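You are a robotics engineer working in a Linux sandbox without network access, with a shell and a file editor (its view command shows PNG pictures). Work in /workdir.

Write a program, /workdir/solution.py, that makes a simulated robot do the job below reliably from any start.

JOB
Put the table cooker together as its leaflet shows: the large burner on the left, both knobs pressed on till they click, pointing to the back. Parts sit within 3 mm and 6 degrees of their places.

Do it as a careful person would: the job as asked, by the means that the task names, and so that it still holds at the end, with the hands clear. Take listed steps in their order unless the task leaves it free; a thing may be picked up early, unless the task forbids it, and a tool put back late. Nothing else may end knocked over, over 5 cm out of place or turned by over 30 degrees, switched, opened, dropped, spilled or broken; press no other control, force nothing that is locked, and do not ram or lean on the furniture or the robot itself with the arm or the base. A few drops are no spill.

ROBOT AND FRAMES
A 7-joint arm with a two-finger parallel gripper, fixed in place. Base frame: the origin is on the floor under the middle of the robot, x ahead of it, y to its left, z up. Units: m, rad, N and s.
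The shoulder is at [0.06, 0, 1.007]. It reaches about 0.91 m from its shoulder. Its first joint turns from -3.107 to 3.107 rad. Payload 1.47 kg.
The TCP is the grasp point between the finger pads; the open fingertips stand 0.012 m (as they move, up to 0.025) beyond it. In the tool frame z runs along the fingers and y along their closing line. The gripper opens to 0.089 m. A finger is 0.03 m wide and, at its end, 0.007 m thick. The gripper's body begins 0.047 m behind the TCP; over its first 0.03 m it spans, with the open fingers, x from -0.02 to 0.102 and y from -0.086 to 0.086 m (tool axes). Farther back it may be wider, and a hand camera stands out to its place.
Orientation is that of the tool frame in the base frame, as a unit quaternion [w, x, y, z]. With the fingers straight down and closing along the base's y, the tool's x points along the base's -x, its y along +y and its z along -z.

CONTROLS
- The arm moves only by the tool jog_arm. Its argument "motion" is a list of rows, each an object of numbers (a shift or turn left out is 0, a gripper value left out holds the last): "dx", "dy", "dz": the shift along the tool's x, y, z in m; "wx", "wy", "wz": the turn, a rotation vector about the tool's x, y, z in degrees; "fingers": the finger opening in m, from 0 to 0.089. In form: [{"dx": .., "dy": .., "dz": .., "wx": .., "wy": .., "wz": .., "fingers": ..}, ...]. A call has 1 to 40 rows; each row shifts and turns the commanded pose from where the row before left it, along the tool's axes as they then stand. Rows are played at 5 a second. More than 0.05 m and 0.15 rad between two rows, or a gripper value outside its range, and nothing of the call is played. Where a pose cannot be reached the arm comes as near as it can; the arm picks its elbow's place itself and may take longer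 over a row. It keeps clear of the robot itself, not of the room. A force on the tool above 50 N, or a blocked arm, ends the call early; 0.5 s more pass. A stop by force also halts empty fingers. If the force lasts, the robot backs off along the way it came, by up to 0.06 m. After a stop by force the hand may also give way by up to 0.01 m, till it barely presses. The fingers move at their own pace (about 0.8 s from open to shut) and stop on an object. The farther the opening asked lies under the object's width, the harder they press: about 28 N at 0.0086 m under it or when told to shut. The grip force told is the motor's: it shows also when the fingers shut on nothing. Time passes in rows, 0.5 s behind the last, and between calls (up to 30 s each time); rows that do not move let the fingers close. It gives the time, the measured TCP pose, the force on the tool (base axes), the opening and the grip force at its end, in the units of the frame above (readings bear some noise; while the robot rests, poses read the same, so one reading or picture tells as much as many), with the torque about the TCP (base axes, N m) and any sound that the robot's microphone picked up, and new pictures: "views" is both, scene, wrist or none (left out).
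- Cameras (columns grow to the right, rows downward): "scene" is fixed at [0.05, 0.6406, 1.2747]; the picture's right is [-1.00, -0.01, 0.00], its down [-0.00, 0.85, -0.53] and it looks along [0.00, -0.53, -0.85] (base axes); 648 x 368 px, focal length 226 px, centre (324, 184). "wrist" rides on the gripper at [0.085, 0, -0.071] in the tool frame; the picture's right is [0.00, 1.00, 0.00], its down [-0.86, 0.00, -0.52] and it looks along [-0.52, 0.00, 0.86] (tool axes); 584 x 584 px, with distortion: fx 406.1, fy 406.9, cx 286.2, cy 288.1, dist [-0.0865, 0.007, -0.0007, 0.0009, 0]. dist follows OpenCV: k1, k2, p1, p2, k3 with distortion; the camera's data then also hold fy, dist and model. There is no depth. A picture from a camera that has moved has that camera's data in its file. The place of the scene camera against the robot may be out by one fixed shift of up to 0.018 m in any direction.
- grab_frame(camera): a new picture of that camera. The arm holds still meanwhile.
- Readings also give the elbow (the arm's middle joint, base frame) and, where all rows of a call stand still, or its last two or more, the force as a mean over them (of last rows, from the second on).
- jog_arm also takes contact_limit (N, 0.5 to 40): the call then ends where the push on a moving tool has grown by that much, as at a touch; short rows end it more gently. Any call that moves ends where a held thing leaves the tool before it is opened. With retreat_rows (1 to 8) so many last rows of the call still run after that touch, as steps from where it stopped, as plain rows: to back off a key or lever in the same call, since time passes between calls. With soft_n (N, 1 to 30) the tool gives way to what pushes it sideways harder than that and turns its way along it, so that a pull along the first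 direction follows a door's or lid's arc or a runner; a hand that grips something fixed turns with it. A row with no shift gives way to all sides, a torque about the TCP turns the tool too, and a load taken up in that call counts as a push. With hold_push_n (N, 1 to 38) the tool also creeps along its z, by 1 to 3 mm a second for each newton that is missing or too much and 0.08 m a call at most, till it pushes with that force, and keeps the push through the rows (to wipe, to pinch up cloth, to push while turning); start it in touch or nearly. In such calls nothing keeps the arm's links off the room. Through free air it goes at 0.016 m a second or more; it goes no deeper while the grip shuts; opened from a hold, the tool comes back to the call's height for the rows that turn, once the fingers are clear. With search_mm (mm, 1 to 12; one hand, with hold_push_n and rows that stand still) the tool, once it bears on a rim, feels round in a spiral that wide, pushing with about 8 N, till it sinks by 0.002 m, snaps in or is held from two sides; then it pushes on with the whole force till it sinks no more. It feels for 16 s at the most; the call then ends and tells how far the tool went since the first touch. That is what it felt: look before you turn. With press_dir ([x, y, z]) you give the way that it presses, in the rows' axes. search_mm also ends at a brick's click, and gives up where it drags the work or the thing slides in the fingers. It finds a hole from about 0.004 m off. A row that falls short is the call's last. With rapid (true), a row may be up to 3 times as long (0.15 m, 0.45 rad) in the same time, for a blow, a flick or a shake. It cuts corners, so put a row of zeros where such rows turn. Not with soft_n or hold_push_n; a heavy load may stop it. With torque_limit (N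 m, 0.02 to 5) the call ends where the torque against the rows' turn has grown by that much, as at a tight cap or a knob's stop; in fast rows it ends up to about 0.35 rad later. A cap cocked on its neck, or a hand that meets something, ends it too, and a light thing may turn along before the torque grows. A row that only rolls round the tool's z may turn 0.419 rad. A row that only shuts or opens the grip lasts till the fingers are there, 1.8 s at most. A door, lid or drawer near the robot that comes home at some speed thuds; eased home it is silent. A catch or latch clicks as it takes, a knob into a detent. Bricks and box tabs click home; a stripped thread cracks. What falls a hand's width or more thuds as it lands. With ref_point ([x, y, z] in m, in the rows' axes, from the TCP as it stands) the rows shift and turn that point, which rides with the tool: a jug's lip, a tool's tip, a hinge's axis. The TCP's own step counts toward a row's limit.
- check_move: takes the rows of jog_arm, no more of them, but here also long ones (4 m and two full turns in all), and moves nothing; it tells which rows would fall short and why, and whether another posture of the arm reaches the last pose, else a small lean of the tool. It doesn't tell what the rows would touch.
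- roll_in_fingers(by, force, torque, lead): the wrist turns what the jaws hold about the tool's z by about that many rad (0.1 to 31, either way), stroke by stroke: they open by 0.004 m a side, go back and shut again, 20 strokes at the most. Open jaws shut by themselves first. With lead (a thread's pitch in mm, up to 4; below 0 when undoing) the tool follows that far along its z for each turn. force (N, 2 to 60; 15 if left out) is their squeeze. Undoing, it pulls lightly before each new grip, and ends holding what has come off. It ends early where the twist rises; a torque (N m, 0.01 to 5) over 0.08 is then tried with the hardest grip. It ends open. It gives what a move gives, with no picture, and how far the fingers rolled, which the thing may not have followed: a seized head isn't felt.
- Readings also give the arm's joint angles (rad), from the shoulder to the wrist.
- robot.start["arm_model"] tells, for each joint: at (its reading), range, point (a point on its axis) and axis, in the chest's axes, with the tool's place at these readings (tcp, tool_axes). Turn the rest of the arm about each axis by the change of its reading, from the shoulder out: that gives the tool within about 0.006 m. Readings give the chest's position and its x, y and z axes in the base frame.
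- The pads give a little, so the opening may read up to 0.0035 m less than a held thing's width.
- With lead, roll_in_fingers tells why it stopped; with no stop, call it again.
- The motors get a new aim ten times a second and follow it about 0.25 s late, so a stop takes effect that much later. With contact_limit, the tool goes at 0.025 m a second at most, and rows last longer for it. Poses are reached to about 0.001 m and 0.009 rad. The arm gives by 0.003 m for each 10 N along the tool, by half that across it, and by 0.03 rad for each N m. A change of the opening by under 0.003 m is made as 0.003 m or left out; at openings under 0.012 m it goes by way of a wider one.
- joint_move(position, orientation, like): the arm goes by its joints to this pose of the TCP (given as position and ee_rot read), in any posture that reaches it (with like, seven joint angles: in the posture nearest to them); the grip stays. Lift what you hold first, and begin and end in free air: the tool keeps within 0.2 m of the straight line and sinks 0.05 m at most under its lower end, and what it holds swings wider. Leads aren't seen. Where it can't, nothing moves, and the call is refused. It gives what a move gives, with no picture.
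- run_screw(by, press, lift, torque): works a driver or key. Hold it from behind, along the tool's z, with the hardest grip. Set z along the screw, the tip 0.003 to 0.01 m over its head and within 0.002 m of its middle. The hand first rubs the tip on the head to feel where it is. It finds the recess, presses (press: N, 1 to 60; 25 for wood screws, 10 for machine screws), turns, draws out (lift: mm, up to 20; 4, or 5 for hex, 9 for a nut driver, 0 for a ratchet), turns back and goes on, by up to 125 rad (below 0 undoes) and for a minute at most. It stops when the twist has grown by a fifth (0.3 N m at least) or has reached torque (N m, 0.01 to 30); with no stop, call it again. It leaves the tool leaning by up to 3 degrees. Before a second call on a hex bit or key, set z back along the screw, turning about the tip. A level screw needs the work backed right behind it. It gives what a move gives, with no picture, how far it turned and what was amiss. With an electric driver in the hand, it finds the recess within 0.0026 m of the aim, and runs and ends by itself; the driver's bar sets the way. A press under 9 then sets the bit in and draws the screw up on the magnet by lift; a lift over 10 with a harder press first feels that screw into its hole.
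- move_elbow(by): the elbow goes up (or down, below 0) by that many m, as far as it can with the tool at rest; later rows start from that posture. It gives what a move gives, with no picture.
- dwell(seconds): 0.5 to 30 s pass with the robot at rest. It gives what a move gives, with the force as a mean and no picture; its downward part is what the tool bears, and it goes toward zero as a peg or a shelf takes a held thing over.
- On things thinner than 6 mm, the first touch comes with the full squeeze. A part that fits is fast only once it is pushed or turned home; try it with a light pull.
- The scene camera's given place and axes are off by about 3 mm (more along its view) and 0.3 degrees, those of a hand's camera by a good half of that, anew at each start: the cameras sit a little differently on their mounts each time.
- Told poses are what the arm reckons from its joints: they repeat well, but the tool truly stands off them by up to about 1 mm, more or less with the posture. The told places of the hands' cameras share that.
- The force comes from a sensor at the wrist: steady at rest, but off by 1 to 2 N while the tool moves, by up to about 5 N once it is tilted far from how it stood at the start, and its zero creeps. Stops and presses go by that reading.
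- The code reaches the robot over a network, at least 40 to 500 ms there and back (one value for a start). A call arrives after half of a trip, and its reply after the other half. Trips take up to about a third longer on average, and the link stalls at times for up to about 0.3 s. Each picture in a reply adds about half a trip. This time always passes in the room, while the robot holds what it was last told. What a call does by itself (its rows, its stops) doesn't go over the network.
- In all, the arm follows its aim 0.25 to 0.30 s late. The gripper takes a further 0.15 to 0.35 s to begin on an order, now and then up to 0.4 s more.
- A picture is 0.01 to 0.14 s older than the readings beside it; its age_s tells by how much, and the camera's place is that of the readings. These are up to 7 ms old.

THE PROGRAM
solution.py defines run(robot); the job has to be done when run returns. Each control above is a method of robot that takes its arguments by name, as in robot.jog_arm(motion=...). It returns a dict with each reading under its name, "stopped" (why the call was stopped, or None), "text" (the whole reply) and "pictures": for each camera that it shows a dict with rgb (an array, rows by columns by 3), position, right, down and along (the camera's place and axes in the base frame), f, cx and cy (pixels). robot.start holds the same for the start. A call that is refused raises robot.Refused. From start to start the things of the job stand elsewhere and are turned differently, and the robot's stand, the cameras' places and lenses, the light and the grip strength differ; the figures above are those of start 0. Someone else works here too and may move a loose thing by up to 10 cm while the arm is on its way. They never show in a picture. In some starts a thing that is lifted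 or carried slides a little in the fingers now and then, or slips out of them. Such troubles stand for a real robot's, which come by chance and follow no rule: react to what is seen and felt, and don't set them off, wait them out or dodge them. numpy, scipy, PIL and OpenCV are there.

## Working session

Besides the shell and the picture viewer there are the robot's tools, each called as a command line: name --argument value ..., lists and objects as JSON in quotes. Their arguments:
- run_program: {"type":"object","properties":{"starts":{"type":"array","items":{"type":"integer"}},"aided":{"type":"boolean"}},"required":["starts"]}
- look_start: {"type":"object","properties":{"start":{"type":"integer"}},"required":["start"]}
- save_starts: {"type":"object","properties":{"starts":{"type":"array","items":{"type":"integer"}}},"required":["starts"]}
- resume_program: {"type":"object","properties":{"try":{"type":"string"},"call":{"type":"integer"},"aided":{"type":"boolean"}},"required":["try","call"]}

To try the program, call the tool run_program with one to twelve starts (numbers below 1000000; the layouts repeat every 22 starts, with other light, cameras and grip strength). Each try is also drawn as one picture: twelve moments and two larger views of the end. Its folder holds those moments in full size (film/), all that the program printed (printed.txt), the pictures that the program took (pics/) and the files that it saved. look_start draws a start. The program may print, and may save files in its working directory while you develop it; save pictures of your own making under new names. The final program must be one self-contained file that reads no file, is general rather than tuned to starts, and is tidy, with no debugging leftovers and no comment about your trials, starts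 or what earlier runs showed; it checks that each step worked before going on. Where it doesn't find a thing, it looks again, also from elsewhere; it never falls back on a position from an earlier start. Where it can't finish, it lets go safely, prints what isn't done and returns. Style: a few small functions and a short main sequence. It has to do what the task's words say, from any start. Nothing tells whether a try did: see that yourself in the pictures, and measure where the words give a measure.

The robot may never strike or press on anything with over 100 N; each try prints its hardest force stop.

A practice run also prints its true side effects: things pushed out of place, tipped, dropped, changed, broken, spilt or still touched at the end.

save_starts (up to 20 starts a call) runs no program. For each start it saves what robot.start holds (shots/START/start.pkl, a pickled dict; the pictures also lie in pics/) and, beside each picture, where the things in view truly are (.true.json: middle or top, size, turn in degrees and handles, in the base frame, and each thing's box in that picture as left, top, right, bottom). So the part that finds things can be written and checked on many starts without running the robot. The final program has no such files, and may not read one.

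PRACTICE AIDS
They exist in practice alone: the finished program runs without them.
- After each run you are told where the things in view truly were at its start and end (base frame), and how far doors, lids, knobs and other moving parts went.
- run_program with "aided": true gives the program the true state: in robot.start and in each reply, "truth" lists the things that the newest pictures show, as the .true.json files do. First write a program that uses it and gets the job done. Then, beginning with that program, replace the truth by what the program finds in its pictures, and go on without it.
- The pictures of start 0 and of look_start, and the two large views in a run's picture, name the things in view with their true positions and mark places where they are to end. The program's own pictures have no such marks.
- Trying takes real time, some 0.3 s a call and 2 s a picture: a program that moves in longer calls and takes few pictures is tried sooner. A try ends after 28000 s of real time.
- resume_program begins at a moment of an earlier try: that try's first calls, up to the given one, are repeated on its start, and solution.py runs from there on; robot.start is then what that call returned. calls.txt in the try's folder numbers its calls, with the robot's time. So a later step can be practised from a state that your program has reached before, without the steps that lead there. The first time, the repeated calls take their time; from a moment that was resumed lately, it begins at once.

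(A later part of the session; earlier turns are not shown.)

run_program --starts '[0,1,2,3,4,10,11,12,18,20,21,15]' --aided true

```text
start 0: the program ran to its end; ended at 662 s after 363 calls; force stops 0; side effects: none; picture: runs/011_start0/film.png
truly, at the start (base frame, m): drip dish middle [0.155, 0.685, 0.758], turned 86.0 degrees; large burner base middle [0.326, 0.633, 0.773], turned 131.0 degrees; large flame ring middle [0.58, 0.128, 0.757], turned -50.0 degrees; large burner cap middle [0.523, 0.205, 0.758], turned -50.0 degrees; knob bezel middle [0.356, 0.408, 0.756], turned -50.0 degrees; drip dish middle [0.706, 0.0, 0.758], turned 90.0 degrees; small burner base middle [0.685, 0.149, 0.773], turned 77.0 degrees; small flame ring middle [0.219, 0.518, 0.757], turned 61.0 degrees; small burner cap middle [0.307, 0.467, 0.758], turned -50.0 degrees; pan support middle [0.82, 0.232, 0.781], turned -36.0 degrees; knob bezel middle [0.474, 0.264, 0.756], turned -50.0 degrees; gas knob middle [0.395, 0.361, 0.765], turned -85.0 degrees; gas knob middle [0.435, 0.311, 0.765], turned -15.0 degrees; cooker parts board middle [0.512, 0.415, 0.746], turned -50.0 degrees; table cooker body middle [0.558, 0.454, 0.793], turned -50.0 degrees
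truly, at the end (base frame, m): drip dish middle [0.506, 0.537, 0.824], turned 52.0 degrees; large burner base middle [0.505, 0.536, 0.84], turned 126.0 degrees; large flame ring middle [0.505, 0.536, 0.849], turned 51.0 degrees; large burner cap middle [0.506, 0.536, 0.86], turned 4.0 degrees; pan support middle [0.506, 0.537, 0.847], turned 130.0 degrees; knob bezel middle [0.465, 0.43, 0.822], turned -85.0 degrees; drip dish middle [0.63, 0.387, 0.824], turned 144.0 degrees; small burner base middle [0.629, 0.386, 0.84], turned 101.0 degrees; small flame ring middle [0.63, 0.386, 0.849], turned 27.0 degrees; small burner cap middle [0.629, 0.387, 0.86], turned -86.0 degrees; pan support middle [0.629, 0.387, 0.847], turned -50.0 degrees; knob bezel middle [0.517, 0.367, 0.822], turned -11.0 degrees; gas knob middle [0.465, 0.429, 0.839], turned -51.0 degrees; gas knob middle [0.516, 0.368, 0.839], turned -50.0 degrees; table cooker body middle [0.558, 0.454, 0.793], turned -50.0 degrees; cooker parts board middle [0.512, 0.416, 0.746], turned -50.0 degrees
END seated 14 fails 1 searches 0

start 1: the program ran to its end; ended at 763 s after 395 calls; force stops 0; side effects: none; picture: runs/011_start1/film.png
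truly, at the start (base frame, m): drip dish middle [0.151, 0.576, 0.758], turned 64.0 degrees; large burner base middle [0.289, 0.474, 0.773], turned -51.0 degrees; large flame ring middle [0.544, 0.021, 0.757], turned -149.0 degrees; large burner cap middle [0.519, 0.1, 0.758], turned -54.0 degrees; pan support middle [0.303, 0.665, 0.781], turned 149.0 degrees; knob bezel middle [0.315, 0.352, 0.756], turned -149.0 degrees; drip dish middle [0.694, -0.13, 0.757], turned 173.0 degrees; small burner base middle [0.61, 0.071, 0.773], turned -106.0 degrees; small flame ring middle [0.193, 0.377, 0.752], turned -116.0 degrees; small burner cap middle [0.254, 0.308, 0.754], turned 101.0 degrees; pan support middle [0.821, 0.062, 0.781], turned 62.0 degrees; knob bezel middle [0.453, 0.146, 0.756], turned -51.0 degrees; gas knob middle [0.374, 0.243, 0.765], turned -86.0 degrees; gas knob middle [0.415, 0.193, 0.765], turned -16.0 degrees; table cooker body middle [0.539, 0.335, 0.793], turned -51.0 degrees; cooker parts board middle [0.492, 0.297, 0.746], turned -51.0 degrees
truly, at the end (base frame, m): drip dish middle [0.487, 0.418, 0.824], turned 28.0 degrees; large burner base middle [0.487, 0.418, 0.84], turned -72.0 degrees; large flame ring middle [0.487, 0.418, 0.849], turned -79.0 degrees; large burner cap middle [0.487, 0.418, 0.86], turned -30.0 degrees; pan support middle [0.487, 0.418, 0.847], turned 129.0 degrees; knob bezel middle [0.446, 0.311, 0.822], turned -170.0 degrees; drip dish middle [0.609, 0.268, 0.824], turned -180.0 degrees; small burner base middle [0.609, 0.268, 0.84], turned -81.0 degrees; small flame ring middle [0.61, 0.267, 0.849], turned -154.0 degrees; small burner cap middle [0.61, 0.268, 0.86], turned 78.0 degrees; pan support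 middle [0.609, 0.268, 0.847], turned 39.0 degrees; knob bezel middle [0.496, 0.249, 0.822], turned -27.0 degrees; gas knob middle [0.446, 0.311, 0.839], turned -51.0 degrees; gas knob middle [0.496, 0.249, 0.839], turned -50.0 degrees; table cooker body middle [0.539, 0.335, 0.793], turned -51.0 degrees; cooker parts board middle [0.492, 0.297, 0.746], turned -51.0 degrees
END seated 14 fails 6 searches 1

start 2: the program ran to its end; ended at 380 s after 143 calls; force stops 0; side effects: none; picture: runs/011_start2/film.png
truly, at the start (base frame, m): drip dish middle [0.178, 0.694, 0.758], turned 33.0 degrees; large burner base middle [0.281, 0.557, 0.773], turned 7.0 degrees; large flame ring middle [0.582, 0.139, 0.757], turned -161.0 degrees; large burner cap middle [0.515, 0.193, 0.758], turned -146.0 degrees; pan support middle [0.39, 0.723, 0.781], turned -40.0 degrees; knob bezel middle [0.365, 0.41, 0.756], turned -49.0 degrees; drip dish middle [0.751, 0.014, 0.757], turned 36.0 degrees; small burner base middle [0.845, 0.026, 0.76], turned 13.0 degrees; small flame ring middle [0.197, 0.519, 0.752], turned 64.0 degrees; small burner cap middle [0.337, 0.485, 0.758], turned 50.0 degrees; pan support middle [0.818, 0.274, 0.775], turned 132.0 degrees; knob bezel middle [0.486, 0.269, 0.756], turned -49.0 degrees; gas knob middle [0.357, 0.33, 0.759], turned -157.0 degrees; gas knob middle [0.446, 0.315, 0.765], turned -14.0 degrees
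truly, at the end (base frame, m): drip dish middle [0.513, 0.541, 0.824], turned -1.0 degrees; large burner base middle [0.281, 0.557, 0.773], turned 7.0 degrees; large flame ring middle [0.582, 0.139, 0.757], turned -161.0 degrees; large burner cap middle [0.515, 0.193, 0.758], turned -146.0 degrees; pan support middle [0.39, 0.723, 0.781], turned -40.0 degrees; knob bezel middle [0.365, 0.41, 0.756], turned -49.0 degrees; drip dish middle [0.751, 0.014, 0.757], turned 36.0 degrees; small burner base middle [0.845, 0.026, 0.76], turned 13.0 degrees; small flame ring middle [0.197, 0.519, 0.752], turned 64.0 degrees; small burner cap middle [0.337, 0.485, 0.758], turned 50.0 degrees; pan support middle [0.818, 0.274, 0.775], turned 132.0 degrees; knob bezel middle [0.486, 0.269, 0.756], turned -49.0 degrees; gas knob middle [0.357, 0.331, 0.759], turned -157.0 degrees; gas knob middle [0.446, 0.315, 0.765], turned -14.0 degrees; table cooker body middle [0.566, 0.46, 0.793], turned -49.0 degrees; cooker parts board middle [0.521, 0.421, 0.746], turned -49.0 degrees
Not done: no loose drip dish was found.
END seated 1 fails 16 searches 0

start 3: the program ran to its end; ended at 661 s after 353 calls; force stops 0; side effects: none; picture: runs/011_start3/film.png
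truly, at the start (base frame, m): drip dish middle [0.047, 0.636, 0.758], turned 144.0 degrees; large burner base middle [0.2, 0.549, 0.773], turned -40.0 degrees; large flame ring middle [0.55, 0.142, 0.757], turned -40.0 degrees; large burner cap middle [0.48, 0.207, 0.758], turned -40.0 degrees; pan support middle [0.239, 0.759, 0.781], turned 71.0 degrees; knob bezel middle [0.28, 0.377, 0.756], turned -40.0 degrees; drip dish middle [0.69, 0.115, 0.758], turned 50.0 degrees; small burner base middle [0.605, 0.207, 0.773], turned -40.0 degrees; small flame ring middle [0.132, 0.434, 0.753], turned -152.0 degrees; small burner cap middle [0.185, 0.395, 0.756], turned -121.0 degrees; pan support middle [0.83, 0.262, 0.775], turned 111.0 degrees; knob bezel middle [0.422, 0.257, 0.756], turned -40.0 degrees; gas knob middle [0.326, 0.338, 0.765], turned -75.0 degrees; gas knob middle [0.375, 0.296, 0.765], turned -5.0 degrees
truly, at the end (base frame, m): drip dish middle [0.404, 0.531, 0.824], turned 105.0 degrees; large burner base middle [0.404, 0.531, 0.84], turned -66.0 degrees; large flame ring middle [0.404, 0.53, 0.849], turned -6.0 degrees; large burner cap middle [0.403, 0.53, 0.86], turned -5.0 degrees; pan support middle [0.405, 0.53, 0.847], turned 50.0 degrees; knob bezel middle [0.384, 0.418, 0.822], turned -80.0 degrees; drip dish middle [0.552, 0.405, 0.824], turned 84.0 degrees; small burner base middle [0.552, 0.406, 0.84], turned -20.0 degrees; small flame ring middle [0.551, 0.406, 0.849], turned -160.0 degrees; small burner cap middle [0.551, 0.405, 0.86], turned -144.0 degrees; pan support middle [0.552, 0.406, 0.847], turned 140.0 degrees; knob bezel middle [0.444, 0.366, 0.822], turned -6.0 degrees; gas knob middle [0.384, 0.418, 0.839],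 turned -40.0 degrees; gas knob middle [0.445, 0.366, 0.839], turned -40.0 degrees; table cooker body middle [0.471, 0.459, 0.793], turned -40.0 degrees; cooker parts board middle [0.431, 0.413, 0.746], turned -40.0 degrees
END seated 14 fails 0 searches 0

start 4: the program ran to its end; ended at 668 s after 348 calls; force stops 0; side effects: none; picture: runs/011_start4/film.png
truly, at the start (base frame, m): drip dish middle [0.206, 0.657, 0.758], turned -119.0 degrees; large burner base middle [0.281, 0.565, 0.773], turned -43.0 degrees; large flame ring middle [0.611, 0.142, 0.757], turned -43.0 degrees; large burner cap middle [0.544, 0.21, 0.758], turned -43.0 degrees; pan support middle [0.282, 0.794, 0.775], turned -138.0 degrees; knob bezel middle [0.319, 0.445, 0.756], turned -134.0 degrees; drip dish middle [0.737, 0.106, 0.758], turned -44.0 degrees; small burner base middle [0.671, 0.237, 0.773], turned 164.0 degrees; small flame ring middle [0.222, 0.523, 0.757], turned -65.0 degrees; small burner cap middle [0.261, 0.403, 0.754], turned -54.0 degrees; pan support middle [0.88, 0.237, 0.781], turned -142.0 degrees; knob bezel middle [0.488, 0.263, 0.756], turned -43.0 degrees; gas knob middle [0.397, 0.348, 0.765], turned -78.0 degrees; gas knob middle [0.443, 0.304, 0.765], turned -8.0 degrees
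truly, at the end (base frame, m): drip dish middle [0.483, 0.536, 0.824], turned -147.0 degrees; large burner base middle [0.484, 0.536, 0.84], turned -70.0 degrees; large flame ring middle [0.484, 0.537, 0.849], turned 5.0 degrees; large burner cap middle [0.484, 0.537, 0.86], turned 4.0 degrees; pan support middle [0.483, 0.536, 0.847], turned -133.0 degrees; knob bezel middle [0.459, 0.425, 0.822], turned -147.0 degrees; drip dish middle [0.626, 0.405, 0.824], turned -13.0 degrees; small burner base middle [0.626, 0.404, 0.84], turned -179.0 degrees; small flame ring middle [0.626, 0.404, 0.849], turned -108.0 degrees; small burner cap middle [0.626, 0.404, 0.86], turned -85.0 degrees; pan support middle [0.625, 0.404, 0.847], turned -133.0 degrees; knob bezel middle [0.516, 0.372, 0.822], turned -11.0 degrees; gas knob middle [0.458, 0.425, 0.839], turned -43.0 degrees; gas knob middle [0.516, 0.371, 0.839], turned -43.0 degrees; table cooker body middle [0.547, 0.462, 0.793], turned -43.0 degrees; cooker parts board middle [0.505, 0.418, 0.746], turned -43.0 degrees
END seated 14 fails 0 searches 0

start 10: the program ran to its end; ended at 568 s after 270 calls; force stops 0; side effects: none; picture: runs/011_start10/film.png
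truly, at the start (base frame, m): drip dish middle [0.175, 0.694, 0.757], turned 27.0 degrees; large burner base middle [0.331, 0.573, 0.773], turned -49.0 degrees; large flame ring middle [0.593, 0.092, 0.757], turned 4.0 degrees; large burner cap middle [0.575, 0.201, 0.758], turned 101.0 degrees; pan support middle [0.369, 0.786, 0.775], turned 161.0 degrees; knob bezel middle [0.385, 0.391, 0.756], turned -49.0 degrees; drip dish middle [0.738, -0.025, 0.758], turned -142.0 degrees; small burner base middle [0.7, 0.165, 0.773], turned 171.0 degrees; small flame ring middle [0.282, 0.523, 0.757], turned -115.0 degrees; small burner cap middle [0.334, 0.449, 0.758], turned -49.0 degrees; pan support middle [0.858, 0.237, 0.781], turned 17.0 degrees; knob bezel middle [0.508, 0.252, 0.756], turned -49.0 degrees; gas knob middle [0.425, 0.345, 0.765], turned -84.0 degrees; gas knob middle [0.467, 0.297, 0.765], turned -14.0 degrees
truly, at the end (base frame, m): drip dish middle [0.53, 0.525, 0.824], turned 9.0 degrees; large burner base middle [0.53, 0.525, 0.84], turned -97.0 degrees; large flame ring middle [0.53, 0.526, 0.849], turned 31.0 degrees; large burner cap middle [0.53, 0.525, 0.86], turned 127.0 degrees; pan support middle [0.369, 0.786, 0.775], turned 161.0 degrees; knob bezel middle [0.385, 0.391, 0.756], turned -49.0 degrees; drip dish middle [0.66, 0.379, 0.824], turned -117.0 degrees; small burner base middle [0.658, 0.379, 0.84], turned -179.0 degrees; small flame ring middle [0.658, 0.379, 0.849], turned -151.0 degrees; small burner cap middle [0.658, 0.379, 0.86], turned -68.0 degrees; pan support middle [0.858, 0.237, 0.781], turned 17.0 degrees; knob bezel middle [0.508, 0.252, 0.756], turned -49.0 degrees; gas knob middle [0.425, 0.345, 0.765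], turned -84.0 degrees; gas knob middle [0.467, 0.297, 0.765], turned -14.0 degrees; table cooker body middle [0.585, 0.444, 0.793], turned -49.0 degrees; cooker parts board middle [0.54, 0.404, 0.746], turned -49.0 degrees
Not done: the pan support lies where it can't be taken.
END seated 8 fails 8 searches 0

start 11: the program ran to its end; ended at 999 s after 466 calls; force stops 0; side effects: none; picture: runs/011_start11/film.png
truly, at the start (base frame, m): drip dish middle [0.233, 0.536, 0.758], turned -162.0 degrees; large burner base middle [0.343, 0.478, 0.773], turned -125.0 degrees; large flame ring middle [0.585, -0.022, 0.757], turned 53.0 degrees; large burner cap middle [0.555, 0.06, 0.758], turned -159.0 degrees; pan support middle [0.357, 0.677, 0.775], turned 115.0 degrees; knob bezel middle [0.345, 0.262, 0.752], turned 134.0 degrees; drip dish middle [0.693, -0.148, 0.758], turned -8.0 degrees; small burner base middle [0.852, -0.116, 0.76], turned 108.0 degrees; small flame ring middle [0.292, 0.407, 0.757], turned -52.0 degrees; small burner cap middle [0.31, 0.342, 0.758], turned -120.0 degrees; pan support middle [0.806, 0.054, 0.781], turned -139.0 degrees; knob bezel middle [0.518, 0.13, 0.756], turned -52.0 degrees; gas knob middle [0.397, 0.192, 0.759], turned 137.0 degrees; gas knob middle [0.48, 0.178, 0.765], turned -17.0 degrees; table cooker body middle [0.606, 0.318, 0.793], turned -52.0 degrees; cooker parts board middle [0.558, 0.281, 0.746], turned -52.0 degrees
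truly, at the end (base frame, m): drip dish middle [0.554, 0.402, 0.824], turned 161.0 degrees; large burner base middle [0.555, 0.402, 0.84], turned -147.0 degrees; large flame ring middle [0.555, 0.402, 0.849], turned 108.0 degrees; large burner cap middle [0.555, 0.402, 0.86], turned -106.0 degrees; pan support middle [0.555, 0.402, 0.847], turned 129.0 degrees; knob bezel middle [0.562, 0.232, 0.822], turned 129.0 degrees; drip dish middle [0.675, 0.249, 0.824], turned 45.0 degrees; small burner base middle [0.676, 0.25, 0.84], turned 62.0 degrees; small flame ring middle [0.675, 0.25, 0.849], turned -87.0 degrees; small burner cap middle [0.676, 0.25, 0.86], turned -157.0 degrees; pan support middle [0.675, 0.25, 0.847], turned -142.0 degrees; knob bezel middle [0.512, 0.295, 0.822], turned -14.0 degrees; gas knob middle [0.562, 0.233, 0.839], turned -52.0 degrees; gas knob middle [0.512, 0.295, 0.839], turned -51.0 degrees; table cooker body middle [0.606, 0.318, 0.793], turned -52.0 degrees; cooker parts board middle [0.558, 0.281, 0.746], turned -52.0 degrees
END seated 14 fails 7 searches 1

start 12: the program ran to its end; ended at 402 s after 146 calls; force stops 0; side effects: none; picture: runs/011_start12/film.png
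truly, at the start (base frame, m): drip dish middle [0.087, 0.684, 0.758], turned 78.0 degrees; large burner base middle [0.232, 0.589, 0.773], turned -46.0 degrees; large flame ring middle [0.584, 0.199, 0.757], turned -137.0 degrees; large burner cap middle [0.465, 0.207, 0.758], turned 127.0 degrees; pan support middle [0.252, 0.748, 0.781], turned 49.0 degrees; knob bezel middle [0.295, 0.41, 0.756], turned -46.0 degrees; drip dish middle [0.711, 0.023, 0.754], turned -95.0 degrees; small burner base middle [0.628, 0.134, 0.773], turned 145.0 degrees; small flame ring middle [0.166, 0.551, 0.757], turned -75.0 degrees; small burner cap middle [0.187, 0.442, 0.753], turned -20.0 degrees; pan support middle [0.751, 0.281, 0.781], turned -19.0 degrees; knob bezel middle [0.425, 0.277, 0.756], turned -46.0 degrees; gas knob middle [0.338, 0.367, 0.765], turned -81.0 degrees; gas knob middle [0.382, 0.321, 0.765], turned -11.0 degrees
truly, at the end (base frame, m): drip dish middle [0.434, 0.55, 0.824], turned 47.0 degrees; large burner base middle [0.232, 0.589, 0.773], turned -46.0 degrees; large flame ring middle [0.584, 0.199, 0.757], turned -137.0 degrees; large burner cap middle [0.465, 0.207, 0.758], turned 127.0 degrees; pan support middle [0.252, 0.748, 0.781], turned 49.0 degrees; knob bezel middle [0.295, 0.41, 0.756], turned -46.0 degrees; drip dish middle [0.711, 0.023, 0.754], turned -95.0 degrees; small burner base middle [0.628, 0.134, 0.773], turned 145.0 degrees; small flame ring middle [0.166, 0.551, 0.757], turned -75.0 degrees; small burner cap middle [0.187, 0.442, 0.753], turned -20.0 degrees; pan support middle [0.751, 0.281, 0.781], turned -19.0 degrees; knob bezel middle [0.425, 0.277, 0.756], turned -46.0 degrees; gas knob middle [0.338, 0.367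, 0.765], turned -81.0 degrees; gas knob middle [0.382, 0.321, 0.765], turned -11.0 degrees; table cooker body middle [0.493, 0.473, 0.793], turned -46.0 degrees; cooker parts board middle [0.449, 0.431, 0.746], turned -46.0 degrees
Not done: no loose drip dish was found.
END seated 1 fails 16 searches 0

start 18: the program ran to its end; ended at 684 s after 348 calls; force stops 0; side effects: none; picture: runs/011_start18/film.png
truly, at the start (base frame, m): drip dish middle [0.146, 0.598, 0.758], turned 78.0 degrees; large burner base middle [0.29, 0.551, 0.773], turned 64.0 degrees; large flame ring middle [0.628, 0.117, 0.757], turned -16.0 degrees; large burner cap middle [0.562, 0.204, 0.758], turned -46.0 degrees; pan support middle [0.321, 0.8, 0.775], turned 33.0 degrees; knob bezel middle [0.38, 0.394, 0.756], turned -46.0 degrees; drip dish middle [0.73, 0.063, 0.758], turned -46.0 degrees; small burner base middle [0.829, 0.03, 0.761], turned 116.0 degrees; small flame ring middle [0.221, 0.687, 0.757], turned 38.0 degrees; small burner cap middle [0.329, 0.428, 0.758], turned -32.0 degrees; pan support middle [0.874, 0.192, 0.781], turned 130.0 degrees; knob bezel middle [0.509, 0.259, 0.756], turned -46.0 degrees; gas knob middle [0.422, 0.35, 0.765], turned -81.0 degrees; gas knob middle [0.467, 0.304, 0.765], turned -11.0 degrees; table cooker body middle [0.579, 0.455, 0.793], turned -46.0 degrees; cooker parts board middle [0.535, 0.413, 0.746], turned -46.0 degrees
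truly, at the end (base frame, m): drip dish middle [0.521, 0.534, 0.824], turned 17.0 degrees; large burner base middle [0.52, 0.533, 0.84], turned 47.0 degrees; large flame ring middle [0.521, 0.533, 0.849], turned 12.0 degrees; large burner cap middle [0.52, 0.533, 0.86], turned -3.0 degrees; pan support middle [0.521, 0.533, 0.847], turned 44.0 degrees; knob bezel middle [0.488, 0.424, 0.822], turned -92.0 degrees; drip dish middle [0.655, 0.393, 0.824], turned -2.0 degrees; small burner base middle [0.654, 0.392, 0.84], turned 145.0 degrees; small flame ring middle [0.654, 0.392, 0.849], turned -9.0 degrees; small burner cap middle [0.654, 0.393, 0.86], turned -19.0 degrees; pan support middle [0.655, 0.393, 0.847], turned 134.0 degrees; knob bezel middle [0.544, 0.366, 0.822], turned -12.0 degrees; gas knob middle [0.488, 0.423, 0.839], turned -47.0 degrees; gas knob middle [0.543, 0.366, 0.839], turned -46.0 degrees; table cooker body middle [0.579, 0.455, 0.793], turned -46.0 degrees; cooker parts board middle [0.535, 0.413, 0.746], turned -46.0 degrees
END seated 14 fails 0 searches 0

start 20: the program ran to its end; ended at 374 s after 138 calls; force stops 0; side effects: none; picture: runs/011_start20/film.png
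truly, at the start (base frame, m): drip dish middle [0.213, 0.554, 0.758], turned 3.0 degrees; large burner base middle [0.392, 0.488, 0.773], turned -51.0 degrees; large flame ring middle [0.668, 0.003, 0.757], turned -42.0 degrees; large burner cap middle [0.623, 0.085, 0.758], turned 127.0 degrees; pan support middle [0.333, 0.668, 0.775], turned -51.0 degrees; knob bezel middle [0.438, 0.304, 0.756], turned -51.0 degrees; drip dish middle [0.766, -0.151, 0.755], turned -70.0 degrees; small burner base middle [0.726, 0.076, 0.773], turned -51.0 degrees; small flame ring middle [0.3, 0.391, 0.753], turned 108.0 degrees; small burner cap middle [0.506, 0.535, 0.758], turned 115.0 degrees; pan support middle [0.891, 0.177, 0.775], turned 136.0 degrees; knob bezel middle [0.555, 0.159, 0.756], turned -51.0 degrees; gas knob middle [0.477, 0.256, 0.765], turned -86.0 degrees; gas knob middle [0.517, 0.207, 0.765], turned -16.0 degrees; table cooker body middle [0.641, 0.348, 0.793], turned -51.0 degrees
truly, at the end (base frame, m): drip dish middle [0.589, 0.432, 0.824], turned -46.0 degrees; large burner base middle [0.392, 0.488, 0.773], turned -51.0 degrees; large flame ring middle [0.668, 0.003, 0.757], turned -42.0 degrees; large burner cap middle [0.623, 0.085, 0.758], turned 127.0 degrees; pan support middle [0.333, 0.668, 0.775], turned -51.0 degrees; knob bezel middle [0.438, 0.304, 0.756], turned -51.0 degrees; drip dish middle [0.766, -0.151, 0.755], turned -70.0 degrees; small burner base middle [0.726, 0.076, 0.773], turned -51.0 degrees; small flame ring middle [0.3, 0.391, 0.753], turned 107.0 degrees; small burner cap middle [0.506, 0.535, 0.758], turned 115.0 degrees; pan support middle [0.891, 0.177, 0.775], turned 136.0 degrees; knob bezel middle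 [0.555, 0.159, 0.756], turned -51.0 degrees; gas knob middle [0.477, 0.256, 0.765], turned -86.0 degrees; gas knob middle [0.517, 0.207, 0.765], turned -16.0 degrees; table cooker body middle [0.641, 0.348, 0.793], turned -51.0 degrees; cooker parts board middle [0.594, 0.31, 0.746], turned -51.0 degrees
Not done: no loose drip dish was found.
END seated 1 fails 16 searches 0

start 21: the program ran to its end; ended at 1008 s after 513 calls; force stops 0; side effects: none; picture: runs/011_start21/film.png
truly, at the start (base frame, m): drip dish middle [0.044, 0.555, 0.758], turned 82.0 degrees; large burner base middle [0.231, 0.535, 0.773], turned -41.0 degrees; large flame ring middle [0.636, 0.23, 0.757], turned 165.0 degrees; large burner cap middle [0.484, 0.145, 0.755], turned 178.0 degrees; pan support middle [0.295, 0.699, 0.781], turned 103.0 degrees; knob bezel middle [0.31, 0.363, 0.756], turned -41.0 degrees; drip dish middle [0.712, 0.051, 0.758], turned 115.0 degrees; small burner base middle [0.757, 0.312, 0.773], turned -34.0 degrees; small flame ring middle [0.176, 0.471, 0.757], turned -41.0 degrees; small burner cap middle [0.23, 0.434, 0.758], turned -76.0 degrees; pan support middle [0.86, 0.209, 0.775], turned 20.0 degrees; knob bezel middle [0.451, 0.242, 0.756], turned -41.0 degrees; gas knob middle [0.356, 0.323, 0.765], turned -76.0 degrees; gas knob middle [0.405, 0.281, 0.765], turned -6.0 degrees; table cooker body middle [0.501, 0.443, 0.793], turned -41.0 degrees; cooker parts board middle [0.462, 0.397, 0.746], turned -41.0 degrees
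truly, at the end (base frame, m): drip dish middle [0.435, 0.516, 0.824], turned 44.0 degrees; large burner base middle [0.435, 0.515, 0.84], turned -66.0 degrees; large flame ring middle [0.436, 0.515, 0.849], turned -130.0 degrees; large burner cap middle [0.434, 0.516, 0.86], turned -161.0 degrees; pan support middle [0.435, 0.516, 0.847], turned 139.0 degrees; knob bezel middle [0.414, 0.403, 0.822], turned -81.0 degrees; drip dish middle [0.583, 0.39, 0.824], turned 151.0 degrees; small burner base middle [0.583, 0.389, 0.84], turned -92.0 degrees; small flame ring middle [0.583, 0.389, 0.849], turned -110.0 degrees; small burner cap middle [0.582, 0.389, 0.86], turned -116.0 degrees; pan support middle [0.582, 0.389, 0.847], turned 50.0 degrees; knob bezel middle [0.475, 0.351, 0.822], turned -1.0 degrees; gas knob middle [0.414, 0.403, 0.839], turned -41.0 degrees; gas knob middle [0.475, 0.351, 0.839], turned -41.0 degrees; table cooker body middle [0.501, 0.443, 0.793], turned -41.0 degrees; cooker parts board middle [0.462, 0.397, 0.746], turned -41.0 degrees
END seated 14 fails 10 searches 1

start 15: the program ran to its end; ended at 651 s after 352 calls; force stops 0; side effects: none; picture: runs/011_start15/film.png
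truly, at the start (base frame, m): drip dish middle [0.138, 0.681, 0.758], turned 28.0 degrees; large burner base middle [0.3, 0.593, 0.773], turned -45.0 degrees; large flame ring middle [0.618, 0.16, 0.757], turned -45.0 degrees; large burner cap middle [0.554, 0.231, 0.758], turned -45.0 degrees; pan support middle [0.286, 0.793, 0.775], turned -132.0 degrees; knob bezel middle [0.367, 0.415, 0.756], turned -45.0 degrees; drip dish middle [0.712, 0.078, 0.758], turned 138.0 degrees; small burner base middle [0.693, 0.228, 0.773], turned 49.0 degrees; small flame ring middle [0.215, 0.532, 0.757], turned 121.0 degrees; small burner cap middle [0.278, 0.438, 0.756], turned 153.0 degrees; pan support middle [0.804, 0.292, 0.781], turned -145.0 degrees; knob bezel middle [0.499, 0.285, 0.756], turned -45.0 degrees; gas knob middle [0.41, 0.372, 0.765], turned -80.0 degrees; gas knob middle [0.456, 0.327, 0.765], turned -10.0 degrees
truly, at the end (base frame, m): drip dish middle [0.502, 0.559, 0.824], turned -1.0 degrees; large burner base middle [0.502, 0.559, 0.84], turned -74.0 degrees; large flame ring middle [0.502, 0.559, 0.849], turned 1.0 degrees; large burner cap middle [0.502, 0.559, 0.86], turned 8.0 degrees; pan support middle [0.503, 0.559, 0.847], turned -134.0 degrees; knob bezel middle [0.474, 0.448, 0.822], turned -89.0 degrees; drip dish middle [0.641, 0.423, 0.824], turned -177.0 degrees; small burner base middle [0.64, 0.422, 0.84], turned 64.0 degrees; small flame ring middle [0.641, 0.422, 0.849], turned 66.0 degrees; small burner cap middle [0.64, 0.422, 0.86], turned 125.0 degrees; pan support middle [0.64, 0.422, 0.847], turned -135.0 degrees; knob bezel middle [0.531, 0.392, 0.822], turned 1.0 degrees; gas knob middle [0.473, 0.448, 0.839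], turned -44.0 degrees; gas knob middle [0.53, 0.392, 0.839], turned -45.0 degrees; table cooker body middle [0.563, 0.482, 0.793], turned -45.0 degrees; cooker parts board middle [0.521, 0.439, 0.746], turned -45.0 degrees
END seated 14 fails 0 searches 1
```

```bash
cd /workdir; for s in 2 12 20; do echo "== $s"; grep -E "recognise|survey" runs/011_start$s/trace.txt | cut -c1-170 | head -12; done; echo == 10; grep -E "recognise|survey|FAIL|plan" runs/011_start10/trace.txt | cut -c1-170 | head -60
```

```text
== 2
   62 survey 47 leads #28
   76   recognise drip dish [-431.1 -154.2  -66.1] T0 score 0.80 pics [30, 32] | err [-0.5  0.5  0.9] tilt 0/0
  117   recognise drip dish [ 457.1 -161.1  -73.5] T12 score 0.29 pics [52, 54] | err [-0.3  0.3 -5.3] tilt 12/13
  117   recognise drip dish [ 457.  -161.1  -73.3] T13 score 0.32 pics [52, 54] | err [-0.3  0.3 -5.1] tilt 13/13
  117   recognise drip dish [ 377.4 -316.3  -78.1] T0 score 0.15 pics [52, 54] | err [-170.7  -38.9   -9.6] tilt 0/13
  117   recognise drip dish [ 513.  -314.5  -78.1] T0 score 0.13 pics [52, 54] | err [ -81.1 -140.7   -9.6] tilt 0/13
  130   recognise drip dish [-132.4 -311.   -78.1] T0 score 0.07 pics [56, 58] | err [-260.3 -175.3  -76.9] tilt 0/0
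  130   recognise drip dish [-173.  -307.8  -78.1] T0 score 0.09 pics [56, 58] | err [-284.3 -142.4  -76.9] tilt 0/0
  130   recognise drip dish [-236.2 -310.4  -78.1] T0 score 0.11 pics [56, 58] | err [-327.4  -96.1  -76.9] tilt 0/0
  130   recognise drip dish [ -29.9 -291.3  -78.1] T0 score 0.13 pics [56, 58] | err [-178.7 -240.3  -76.8] tilt 0/0
  142   recognise drip dish [ 147.5 -310.5  -78.1] T0 score 0.09 pics [60, 62] | err [-315.9  139.4   -9.7] tilt 0/13
  142   recognise drip dish [ 334.7 -310.7  -78.1] T0 score 0.12 pics [60, 62] | err [-194.2   -2.9   -9.7] tilt 0/13
== 12
   64 survey 44 leads #29
   78   recognise drip dish [-433.6 -155.3  -66.1] T0 score 0.81 pics [31, 33] | err [-0.1 -0.5  0.6] tilt 0/0
  121   recognise drip dish [ 472.9 -168.6  -77.5] T10 score 0.26 pics [53, 55] | err [-0.7  0.7 -6.8] tilt 10/10
  121   recognise drip dish [ 474.2 -168.9  -78. ] T0 score 0.13 pics [53, 55] | err [-0.6  0.5 -7.3] tilt 0/10
  121   recognise drip dish [ 385.1 -313.8  -78.1] T0 score 0.17 pics [53, 55] | err [-166.5  -36.7   -7.3] tilt 0/10
  121   recognise drip dish [ 527.  -314.3  -78.1] T0 score 0.13 pics [53, 55] | err [ -68.  -138.8   -7.3] tilt 0/10
  135   recognise drip dish [-134.3 -309.7  -78.1] T0 score 0.10 pics [57, 59] | err [-248.9 -188.7  -77.3] tilt 0/0
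  135   recognise drip dish [-236.6 -303.   -78.1] T0 score 0.16 pics [57, 59] | err [-315.4 -110.7  -77.3] tilt 0/0
  135   recognise drip dish [  84.3 -167.9  -66. ] T0 score 0.03 pics [57, 59] | err [   5.2 -246.4  -65.3] tilt 0/0
  135   recognise drip dish [-200.3 -284.3  -77.4] T0 score 0.11 pics [57, 59] | err [-276.7 -123.7  -76.7] tilt 0/0
  146   recognise drip dish [ 139.4 -310.4  -78.1] T0 score 0.12 pics [61, 63] | err [-335.5  141.7   -7.3] tilt 0/10
  146   recognise drip dish [ 328.  -309.4  -78.1] T0 score 0.14 pics [61, 63] | err [-203.2    7.2   -7.3] tilt 0/10
== 20
   55 survey 49 leads #24
   69   recognise drip dish [-429.3 -213.9  -66.1] T0 score 0.79 pics [26, 28] | err [ 0.7 -0.5  0.1] tilt 0/0
  115   recognise drip dish [ 466.2 -229.3  -73.9] T5 score 0.39 pics [50, 52] | err [ 0.3 -1.  -4. ] tilt 5/11
  115   recognise drip dish [ 466.3 -229.5  -74.7] T3 score 0.26 pics [50, 52] | err [ 0.2 -0.9 -4.8] tilt 3/11
  115   recognise drip dish [ 387.1 -309.7  -78. ] T0 score 0.11 pics [50, 52] | err [-112.1   10.3   -8.2] tilt 0/11
  115   recognise drip dish [ 542.8 -311.   -78.1] T0 score 0.08 pics [50, 52] | err [ -15.  -111.4   -8.1] tilt 0/11
  128   recognise drip dish [-130.4 -311.9  -78. ] T0 score 0.11 pics [54, 56] | err [-262.9 -172.3  -77.6] tilt 0/0
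  128   recognise drip dish [-276.4 -309.7  -78.1] T0 score 0.14 pics [54, 56] | err [-353.3  -57.6  -77.8] tilt 0/0
  128   recognise drip dish [ -29.9 -305.9  -78. ] T0 score 0.12 pics [54, 56] | err [-195.  -246.5  -77.6] tilt 0/0
  128   recognise drip dish [ -66.8 -307.9  -78. ] T0 score 0.10 pics [54, 56] | err [-219.8 -219.1  -77.6] tilt 0/0
  140   recognise drip dish [ 144.9 -310.4  -78. ] T0 score 0.10 pics [58, 60] | err [-265.3  198.    -8.4] tilt 0/11
  140   recognise drip dish [  33.  -309.2  -78. ] T0 score 0.11 pics [58, 60] | err [-157.9 -297.5  -77.5] tilt 0/0
== 10
   63 survey 47 leads #28
   77   recognise drip dish [-456.8 -154.   -66.2] T10 score 0.56 pics [30, 32] | err [ 1.8 -1.3  0.8] tilt 10/13
   87   recognise drip dish [-457.  -154.1  -67.8] T13 score 0.85 pics [34, 36] | err [ 1.5 -0.8 -0.9] tilt 13/13
   87   plan: pitch 18 w 6 | pick lean 5 roll 33 spare 54 crowd 0.0 | put [-97.   0.  -0.] T0 lean 18 roll 18 spare 53
  129   recognise drip dish [ 452.4 -207.9  -78. ] T0 score 0.11 pics [56, 58] | err [ -0.9  -1.7 -11.4] tilt 0/15
  129   recognise drip dish [ 452.3 -209.1  -78. ] T0 score 0.10 pics [56, 58] | err [ -1.8  -2.5 -11.4] tilt 0/15
  129   recognise drip dish [ 409.  -311.8  -78.1] T0 score 0.08 pics [56, 58] | err [-107.6  -37.6  -11.4] tilt 0/15
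  129   recognise drip dish [ 506.2 -312.7  -78.1] T0 score 0.09 pics [56, 58] | err [ -44.2 -111.3  -11.4] tilt 0/15
  129   FAIL examine -> None #58
  140   recognise drip dish [ 144.5 -310.4  -78.1] T0 score 0.07 pics [60, 62] | err [-281.   162.   -11.6] tilt 0/15
  140   recognise drip dish [ 329.3 -310.6  -78.1] T0 score 0.09 pics [60, 62] | err [-159.3   23.   -11.5] tilt 0/15
  140   recognise drip dish [  31.5 -311.6  -78.1] T0 score 0.09 pics [60, 62] | err [-148.5 -303.8  -77.7] tilt 0/0
  140   recognise drip dish [  72.2 -311.3  -78.1] T0 score 0.09 pics [60, 62] | err [-121.4 -334.2  -77.6] tilt 0/0
  140   FAIL examine -> None #62
  153   recognise drip dish [-441.  -310.2  -78.1] T0 score 0.07 pics [64, 66] | err [-459.3   52.1  -77.9] tilt 0/0
  153   recognise drip dish [-462.3 -297.   -78.1] T0 score 0.13 pics [64, 66] | err [-463.4   76.9  -78. ] tilt 0/0
  153   recognise drip dish [-251.6  -81.5  -66.1] T0 score 0.11 pics [64, 66] | err [-162.4   60.7  -65.8] tilt 0/0
  153   recognise drip dish [-536.8 -309.5  -78.1] T0 score 0.10 pics [64, 66] | err [-522.   124.5  -78. ] tilt 0/0
  153   FAIL examine -> None #66
  164   recognise drip dish [-125.4 -310.5  -78.1] T0 score 0.07 pics [68, 70] | err [-251.2 -185.2  -77.8] tilt 0/0
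  164   recognise drip dish [-228.7 -294.9  -78.1] T0 score 0.11 pics [68, 70] | err [-307.6  -97.3  -77.8] tilt 0/0
  164   recognise drip dish [  88.4 -168.3  -66. ] T0 score 0.03 pics [68, 70] | err [  -3.2 -252.1  -65.6] tilt 0/0
  164   recognise drip dish [-256.7 -292.   -78.1] T0 score 0.10 pics [68, 70] | err [-324.   -74.3  -77.8] tilt 0/0
  164   FAIL examine -> None #70
  184 survey 45 leads #79
  201   recognise drip dish [ 452.2 -209.1  -78. ] T0 score 0.10 pics [81, 83] | err [ -1.9  -2.4 -11.4] tilt 0/15
  201   recognise drip dish [ 452.2 -208.8  -78. ] T0 score 0.11 pics [81, 83] | err [ -1.7  -2.2 -11.4] tilt 0/15
  201   recognise drip dish [ 408.4 -311.1  -78.1] T0 score 0.07 pics [81, 83] | err [-107.5  -36.8  -11.4] tilt 0/15
  201   recognise drip dish [ 503.3 -313.4  -78.1] T0 score 0.08 pics [81, 83] | err [ -46.6 -109.5  -11.4] tilt 0/15
  201   FAIL examine -> None #83
  212   recognise drip dish [ 309.7 -310.8  -78.1] T0 score 0.10 pics [85, 87] | err [-172.3   37.6  -11.5] tilt 0/15
  212   recognise drip dish [ 450.7 -208.7  -67.2] T11 score 0.40 pics [85, 87] | err [-1.8 -1.9 -0.6] tilt 11/15
  212   recognise drip dish [ 197.9 -311.4  -78.1] T0 score 0.08 pics [85, 87] | err [-246.6  121.2  -11.6] tilt 0/15
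  212   recognise drip dish [ 482.2 -309.1  -78.1] T0 score 0.07 pics [85, 87] | err [-57.3 -90.9 -11.4] tilt 0/15
  212   FAIL examine -> None #87
  222   recognise drip dish [ 469.4 -310.1  -78.1] T0 score 0.07 pics [89, 91] | err [-66.4 -81.9 -11.4] tilt 0/15
  222   recognise drip dish [ 451.7 -206.6  -73.4] T6 score 0.27 pics [89, 91] | err [ 0.1 -0.8 -6.8] tilt 6/15
  222   recognise drip dish [ 346.8 -308.8  -78.1] T0 score 0.09 pics [89, 91] | err [-146.4   11.   -11.5] tilt 0/15
  222   recognise drip dish [ 599.  -305.9  -78.1] T0 score 0.10 pics [89, 91] | err [  22.3 -176.5  -11.3] tilt 0/15
  222   FAIL examine -> None #91
  232   recognise drip dish [ 541.9 -311.2  -78.1] T0 score 0.07 pics [93, 95] | err [ -19.4 -137.1  -11.4] tilt 0/15
  232   recognise drip dish [ 450.6 -207.2  -66.3] T16 score 0.83 pics [93, 95] | err [-0.4 -1.2  0.1] tilt 16/15
  243   recognise drip dish [ 450.9 -207.4  -66.3] T16 score 0.83 pics [97, 99] | err [-0.3 -1.5  0.1] tilt 16/15
  243   plan: pitch 18 w 6 | pick lean 4 roll -30 spare 62 crowd 0.0 | put [97.  0.  0.] T0 lean 18 roll -20 spare 54
  285   recognise large burner base [-264.7 -117.1  -66.1] T0 score 0.73 pics [119, 121] | err [ 1.2 -0.9 -0.9] tilt 0/0
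  285   plan: pitch 7 w 22 | pick lean 7 roll 5 spare 118 crowd 0.0 | put [-97.   -0.    1.7] T0 lean 7 roll 7 spare 40
  290   FAIL pick -> False #123
  301   recognise large burner base [-264.1 -116.4  -66.1] T0 score 0.02 pics [126, 128] | err [-61.9 -21.   -0.9] tilt 0/0
  301   recognise large burner base [-237.1  -55.9  -66.1] T0 score 0.73 pics [126, 128] | err [ 1.4 -1.3 -0.9] tilt 0/0
  311   recognise large burner base [-237.2  -56.2  -66.1] T0 score 0.75 pics [130, 132] | err [ 1.1 -1.4 -0.9] tilt 0/0
  311   plan: pitch 14 w 22 | pick lean 14 roll -30 spare 95 crowd 0.0 | put [-97.   -0.    1.7] T0 lean 14 roll 7 spare 73
  351   recognise small burner base [ 284.7 -109.6  -66.1] T0 score 0.76 pics [152, 154] | err [ 0.4 -0.8 -0.6] tilt 0/0
  351   plan: pitch 14 w 22 | pick lean 14 roll -1 spare 123 crowd 0.0 | put [97.   0.   1.7] T0 lean 14 roll 6 spare 69
  391   recognise large flame ring [ 268.7 -238.6  -66.1] T0 score 0.72 pics [174, 176] | err [-0.1 -0.9 -0. ] tilt 0/0
  391   plan: pitch 7 w 57 | pick lean 7 roll -5 spare 208 crowd 0.0 | put [-97.   0.  26.] T0 lean 7 roll 7 spare 36
  433   recognise small flame ring [-260.3 -187.1  -66.1] T0 score 0.69 pics [196, 198] | err [ 0.5 -0.4 -0.4] tilt 0/0
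  433   plan: pitch 14 w 44 | pick lean 14 roll 7 spare 211 crowd 0.0 | put [97.  0. 26.] T0 lean 14 roll 6 spare 65
  475   recognise large burner cap [ 174.8 -179.6  -66.2] T0 score 0.88 pics [218, 220] | err [ 0.2 -0.4 -0.5] tilt 0/0
  475   plan: pitch 7 w 58 | pick lean 7 roll 6 spare 195 crowd 0.0 | put [-97.   0.  36.] T0 lean 7 roll 7 spare 35
  514   recognise small burner cap [-170.  -197.2  -66.2] T0 score 0.90 pics [240, 242] | err [ 0.5 -0.9 -0.7] tilt 0/0
```

```bash
cd /workdir && tail -5 runs/011_start10/trace.txt | cut -c1-200; for s in 0 1 11 21 15; do echo "== $s"; grep -E -B2 -A1 "FAIL|JOG.*stopped: [^N]|SWEEP|search_mm" runs/011_start$s/trace.txt | grep -v "score 0.[0-2]" | cut -c1-230 | head -60; done
```

```text
  542    fit sits small burner cap pic 259 d [ 0.2  0.4  0.   1.1 -0.1 -0. ] share 0.53 | err [ 0.8 -1.1 -0.3] tilt 1/0
  542 DONE small burner cap #259 q3 0.64
  554   recognise pan support [-397.9   49.1  -71.6] T7 score 0.81 pics [262, 264] | err [ 1.3 -0.7 -0.2] tilt 7/7
  554   plan: none
  562   plan: none
== 0
  231   plan: pitch 7 w 57 | pick lean 7 roll 14 spare 213 crowd 0.0 | put [-97.  -0.  26.] T0 lean 7 roll -4 spare 44
  236    fit pick large flame ring pic 122 d [-0.2 -0.9  0.   0.  -0.   0. ] share 0.07 | err [-58.8  63.2   0.6] tilt 0/0
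  236   FAIL pick -> False #122
== 1
  108   FAIL examine -> None #50
--
  118   FAIL examine -> None #54
--
  129   FAIL examine -> None #58
--
  140   FAIL examine -> None #62
  159 survey 48 leads #70
--
  176   FAIL examine -> None #74
--
  522   plan: pitch 16 w 5 | pick lean 16 roll -13 spare 71 crowd 0.0 | put [97.  0. -0.] T0 lean 16 roll 34 spare 196
  528    fit pick pan support pic 265 d [ 0.2  0.3  0.   0.  -0.   0.1] share 0.04 | err [51.4 -1.4  0.2] tilt 0/0
  528   FAIL pick -> False #265
--
  735    fit line_up sockets pic 380 d [-0.1  0.2  0.  -0.   0.  -0. ] share 0.62 
  740    approach#383 insert miss [0.2 0.5 6. ] [-0.1 -0.2  0.2] stopped
  746    press#384 8 {'search_mm': 4} [  40.1 -103.9   48.2] T169 F [0.1 0.  2.7] False clock: 746.5 / position: [0.4927, 0.2459, 0.8665] / ee_rot: [-0.029, 0.938, 0.335, 0.087] / wrist_force: [0.1, 0.0, 2.7] / mean force: [-1.62,
  748    press#385 10 {} [  40.1 -103.4   48. ] T169 F [-2.9 -0.4 11.4] False 
== 11
  193    fit sits large burner base pic 89 d [ 1.3  0.1  0.4  0.   0.1 -0. ] share 0.61 | err [-0.3 -0.4  0.6] tilt 0/0
  193 DONE large burner base #89 q3 -0.02
  198    SWEEP missed by 4 ['examine', 'look'] [-0.07  0.89 -0.11  1.    0.1   0.92 -0.64] clock: 198.3
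position: [0.818, -0.1003, 0.9146]
--
  269   FAIL examine -> None #122
--
  281   FAIL examine -> None #126
--
  295   FAIL examine -> None #130
--
  306   FAIL examine -> None #134
  328 survey 40 leads #143
--
  341   FAIL examine -> None #147
--
  352   FAIL examine -> None #151
--
  364   FAIL examine -> None #155
  376   recognise small burner base [ 380.  -189.1  -34.8] T124 score 0.62 pics [157, 159] | err [-0.8  0.5 -0.1] tilt 124/124
--
  775    fit line_up sockets pic 357 d [-0.2  0.5 -0.   0.  -0.   0. ] share 0.69 
  781    approach#360 insert miss [-0.6  0.2  5.1] [-0.   0.2  0.2] stopped
  788    press#361 8 {'search_mm': 4} [ -40.5 -100.7   25.5] T176 F [-0.2  0.4  0.1] False clock: 788.4 / position: [0.5101, 0.2937, 0.8437] / ee_rot: [-0.007, 0.946, 0.323, 0.036] / wrist_force: [-0.2, 0.4, 0.1] / mean force: [-0
  792    fit sits knob bezel pic 364 d [-0.1  0.2  0.2 -0.9  1.2  0. ] share 0.48 | err [-0.5 -0.4  0.3] tilt 2/0
--
  918    grip#427 gap 12.1 N 27.9 F [-1.1 -0.3  0.5]
  920    JOG#428 ['carry', 'sweep'] stopped: None F [-0.7  0.3 -0.4] gap 12.1 ["out of reach, approached as far as the arm can: row 1 (row 1: the arm can't take that pose from this posture; short by 0.029 m and 0.0 rad)"]
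  920    SWEEP missed by 149 ['set_down', 'carry'] [ 0.86  0.03 -0.18  2.82  0.68 -0.07 -0.86] clock: 919.5
position: [0.3879, 0.1865, 0.7837]
== 21
  206    approach#105 pick miss [0.6 0.3 0.4] [-0.2  0.1  0.1] 
  207    grip#106 gap 22.0 N 27.7 F [ 0.1 -0.1  0. ]
  209    JOG#107 ['carry', 'sweep'] stopped: stopped in row 5: the held thing left the tool; the commanded pose is now the measured one F [ 0.8  0.1 -0.3] gap 0.0 []
  209   FAIL carry -> False #107
--
  218   FAIL examine -> None #112
--
  228   FAIL examine -> None #116
--
  240   FAIL examine -> None #120
--
  251   FAIL examine -> None #124
  272 survey 38 leads #133
--
  288   FAIL examine -> None #137
--
  368   plan: pitch 80 w 43 | pick lean 45 roll -6 spare 286 crowd 0.0 | put [ 334.8 -178.4  -56. ] T55 lean 25 roll 45 spare 52
  373    fit pick small burner base pic 177 d [ 0.4  0.   0.1 -0.   0.   0. ] share 0.31 | err [-0.7 -0.6  0.7] tilt 125/125
  373   FAIL pick -> False #177
--
  397   plan: pitch 80 w 43 | pick lean 45 roll -6 spare 286 crowd 0.0 | put [ 334.8 -178.4  -56. ] T55 lean 25 roll 45 spare 52
  402    fit pick small burner base pic 190 d [ 0.7  0.1  0.1 -0.1  0.   0. ] share 0.28 | err [-0.8 -0.6  1. ] tilt 125/125
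  402   FAIL pick -> False #190
--
  417   plan: pitch 80 w 43 | pick lean 46 roll -7 spare 285 crowd 0.0 | put [ 334.8 -178.4  -56. ] T55 lean 25 roll 45 spare 52
  421    fit pick small burner base pic 199 d [ 0.4 -0.4  0.1 -0.  -0.   0. ] share 0.33 | err [-0.5 -0.7  0.7] tilt 125/125
  421   FAIL pick -> False #199
--
  445   plan: pitch 80 w 43 | pick lean 46 roll -7 spare 284 crowd 0.0 | put [ 334.8 -178.4  -56. ] T55 lean 25 roll 45 spare 52
  450    fit pick small burner base pic 212 d [ 0.2 -0.1  0.1 -0.   0.   0. ] share 0.33 | err [-0.7 -0.7  0.5] tilt 125/125
  450   FAIL pick -> False #212
--
  552    fit line_up sockets pic 260 d [-0.2 -0.1  0.  -0.   0.  -0. ] share 0.86 
  557    approach#263 insert miss [ 0.1  0.5 11.1] [-0.2 -0.2 -0.2] stopped
  564    press#264 8 {'search_mm': 4} [95.6 -6.7 58.1] T165 F [-1.6 -1.2  1.1] False clock: 563.8 / position: [0.5766, 0.3846, 0.876] / ee_rot: [-0.041, 0.948, 0.289, 0.124] / wrist_force: [-1.6, -1.2, 1.1] / mean force: [-1.91, -
  567    fit sits small burner base pic 267 d [-0.8  0.8 -0.1  0.7  0.1  0. ] share 0.72 | err [-0.9 -0.3  0. ] tilt 1/0
== 15
  568    fit line_up sockets pic 308 d [ 0.3  0.2 -0.   0.  -0.   0. ] share 0.66 
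  572    approach#311 insert miss [0.2 0.1 6. ] [-0.3 -0.   0.1] stopped
  578    press#312 8 {'search_mm': 4} [ -39.6 -100.    45.1] T179 F [0.5 0.2 0.5] False clock: 577.7 / position: [0.4729, 0.4466, 0.8634] / ee_rot: [-0.006, 0.92, 0.391, 0.011] / wrist_force: [0.5, 0.2, 0.5] / mean force: [-1.15, 
  579    press#313 10 {} [-39.9 -99.2  44.5] T178 F [-1.9 -2.  10.1] False 
```

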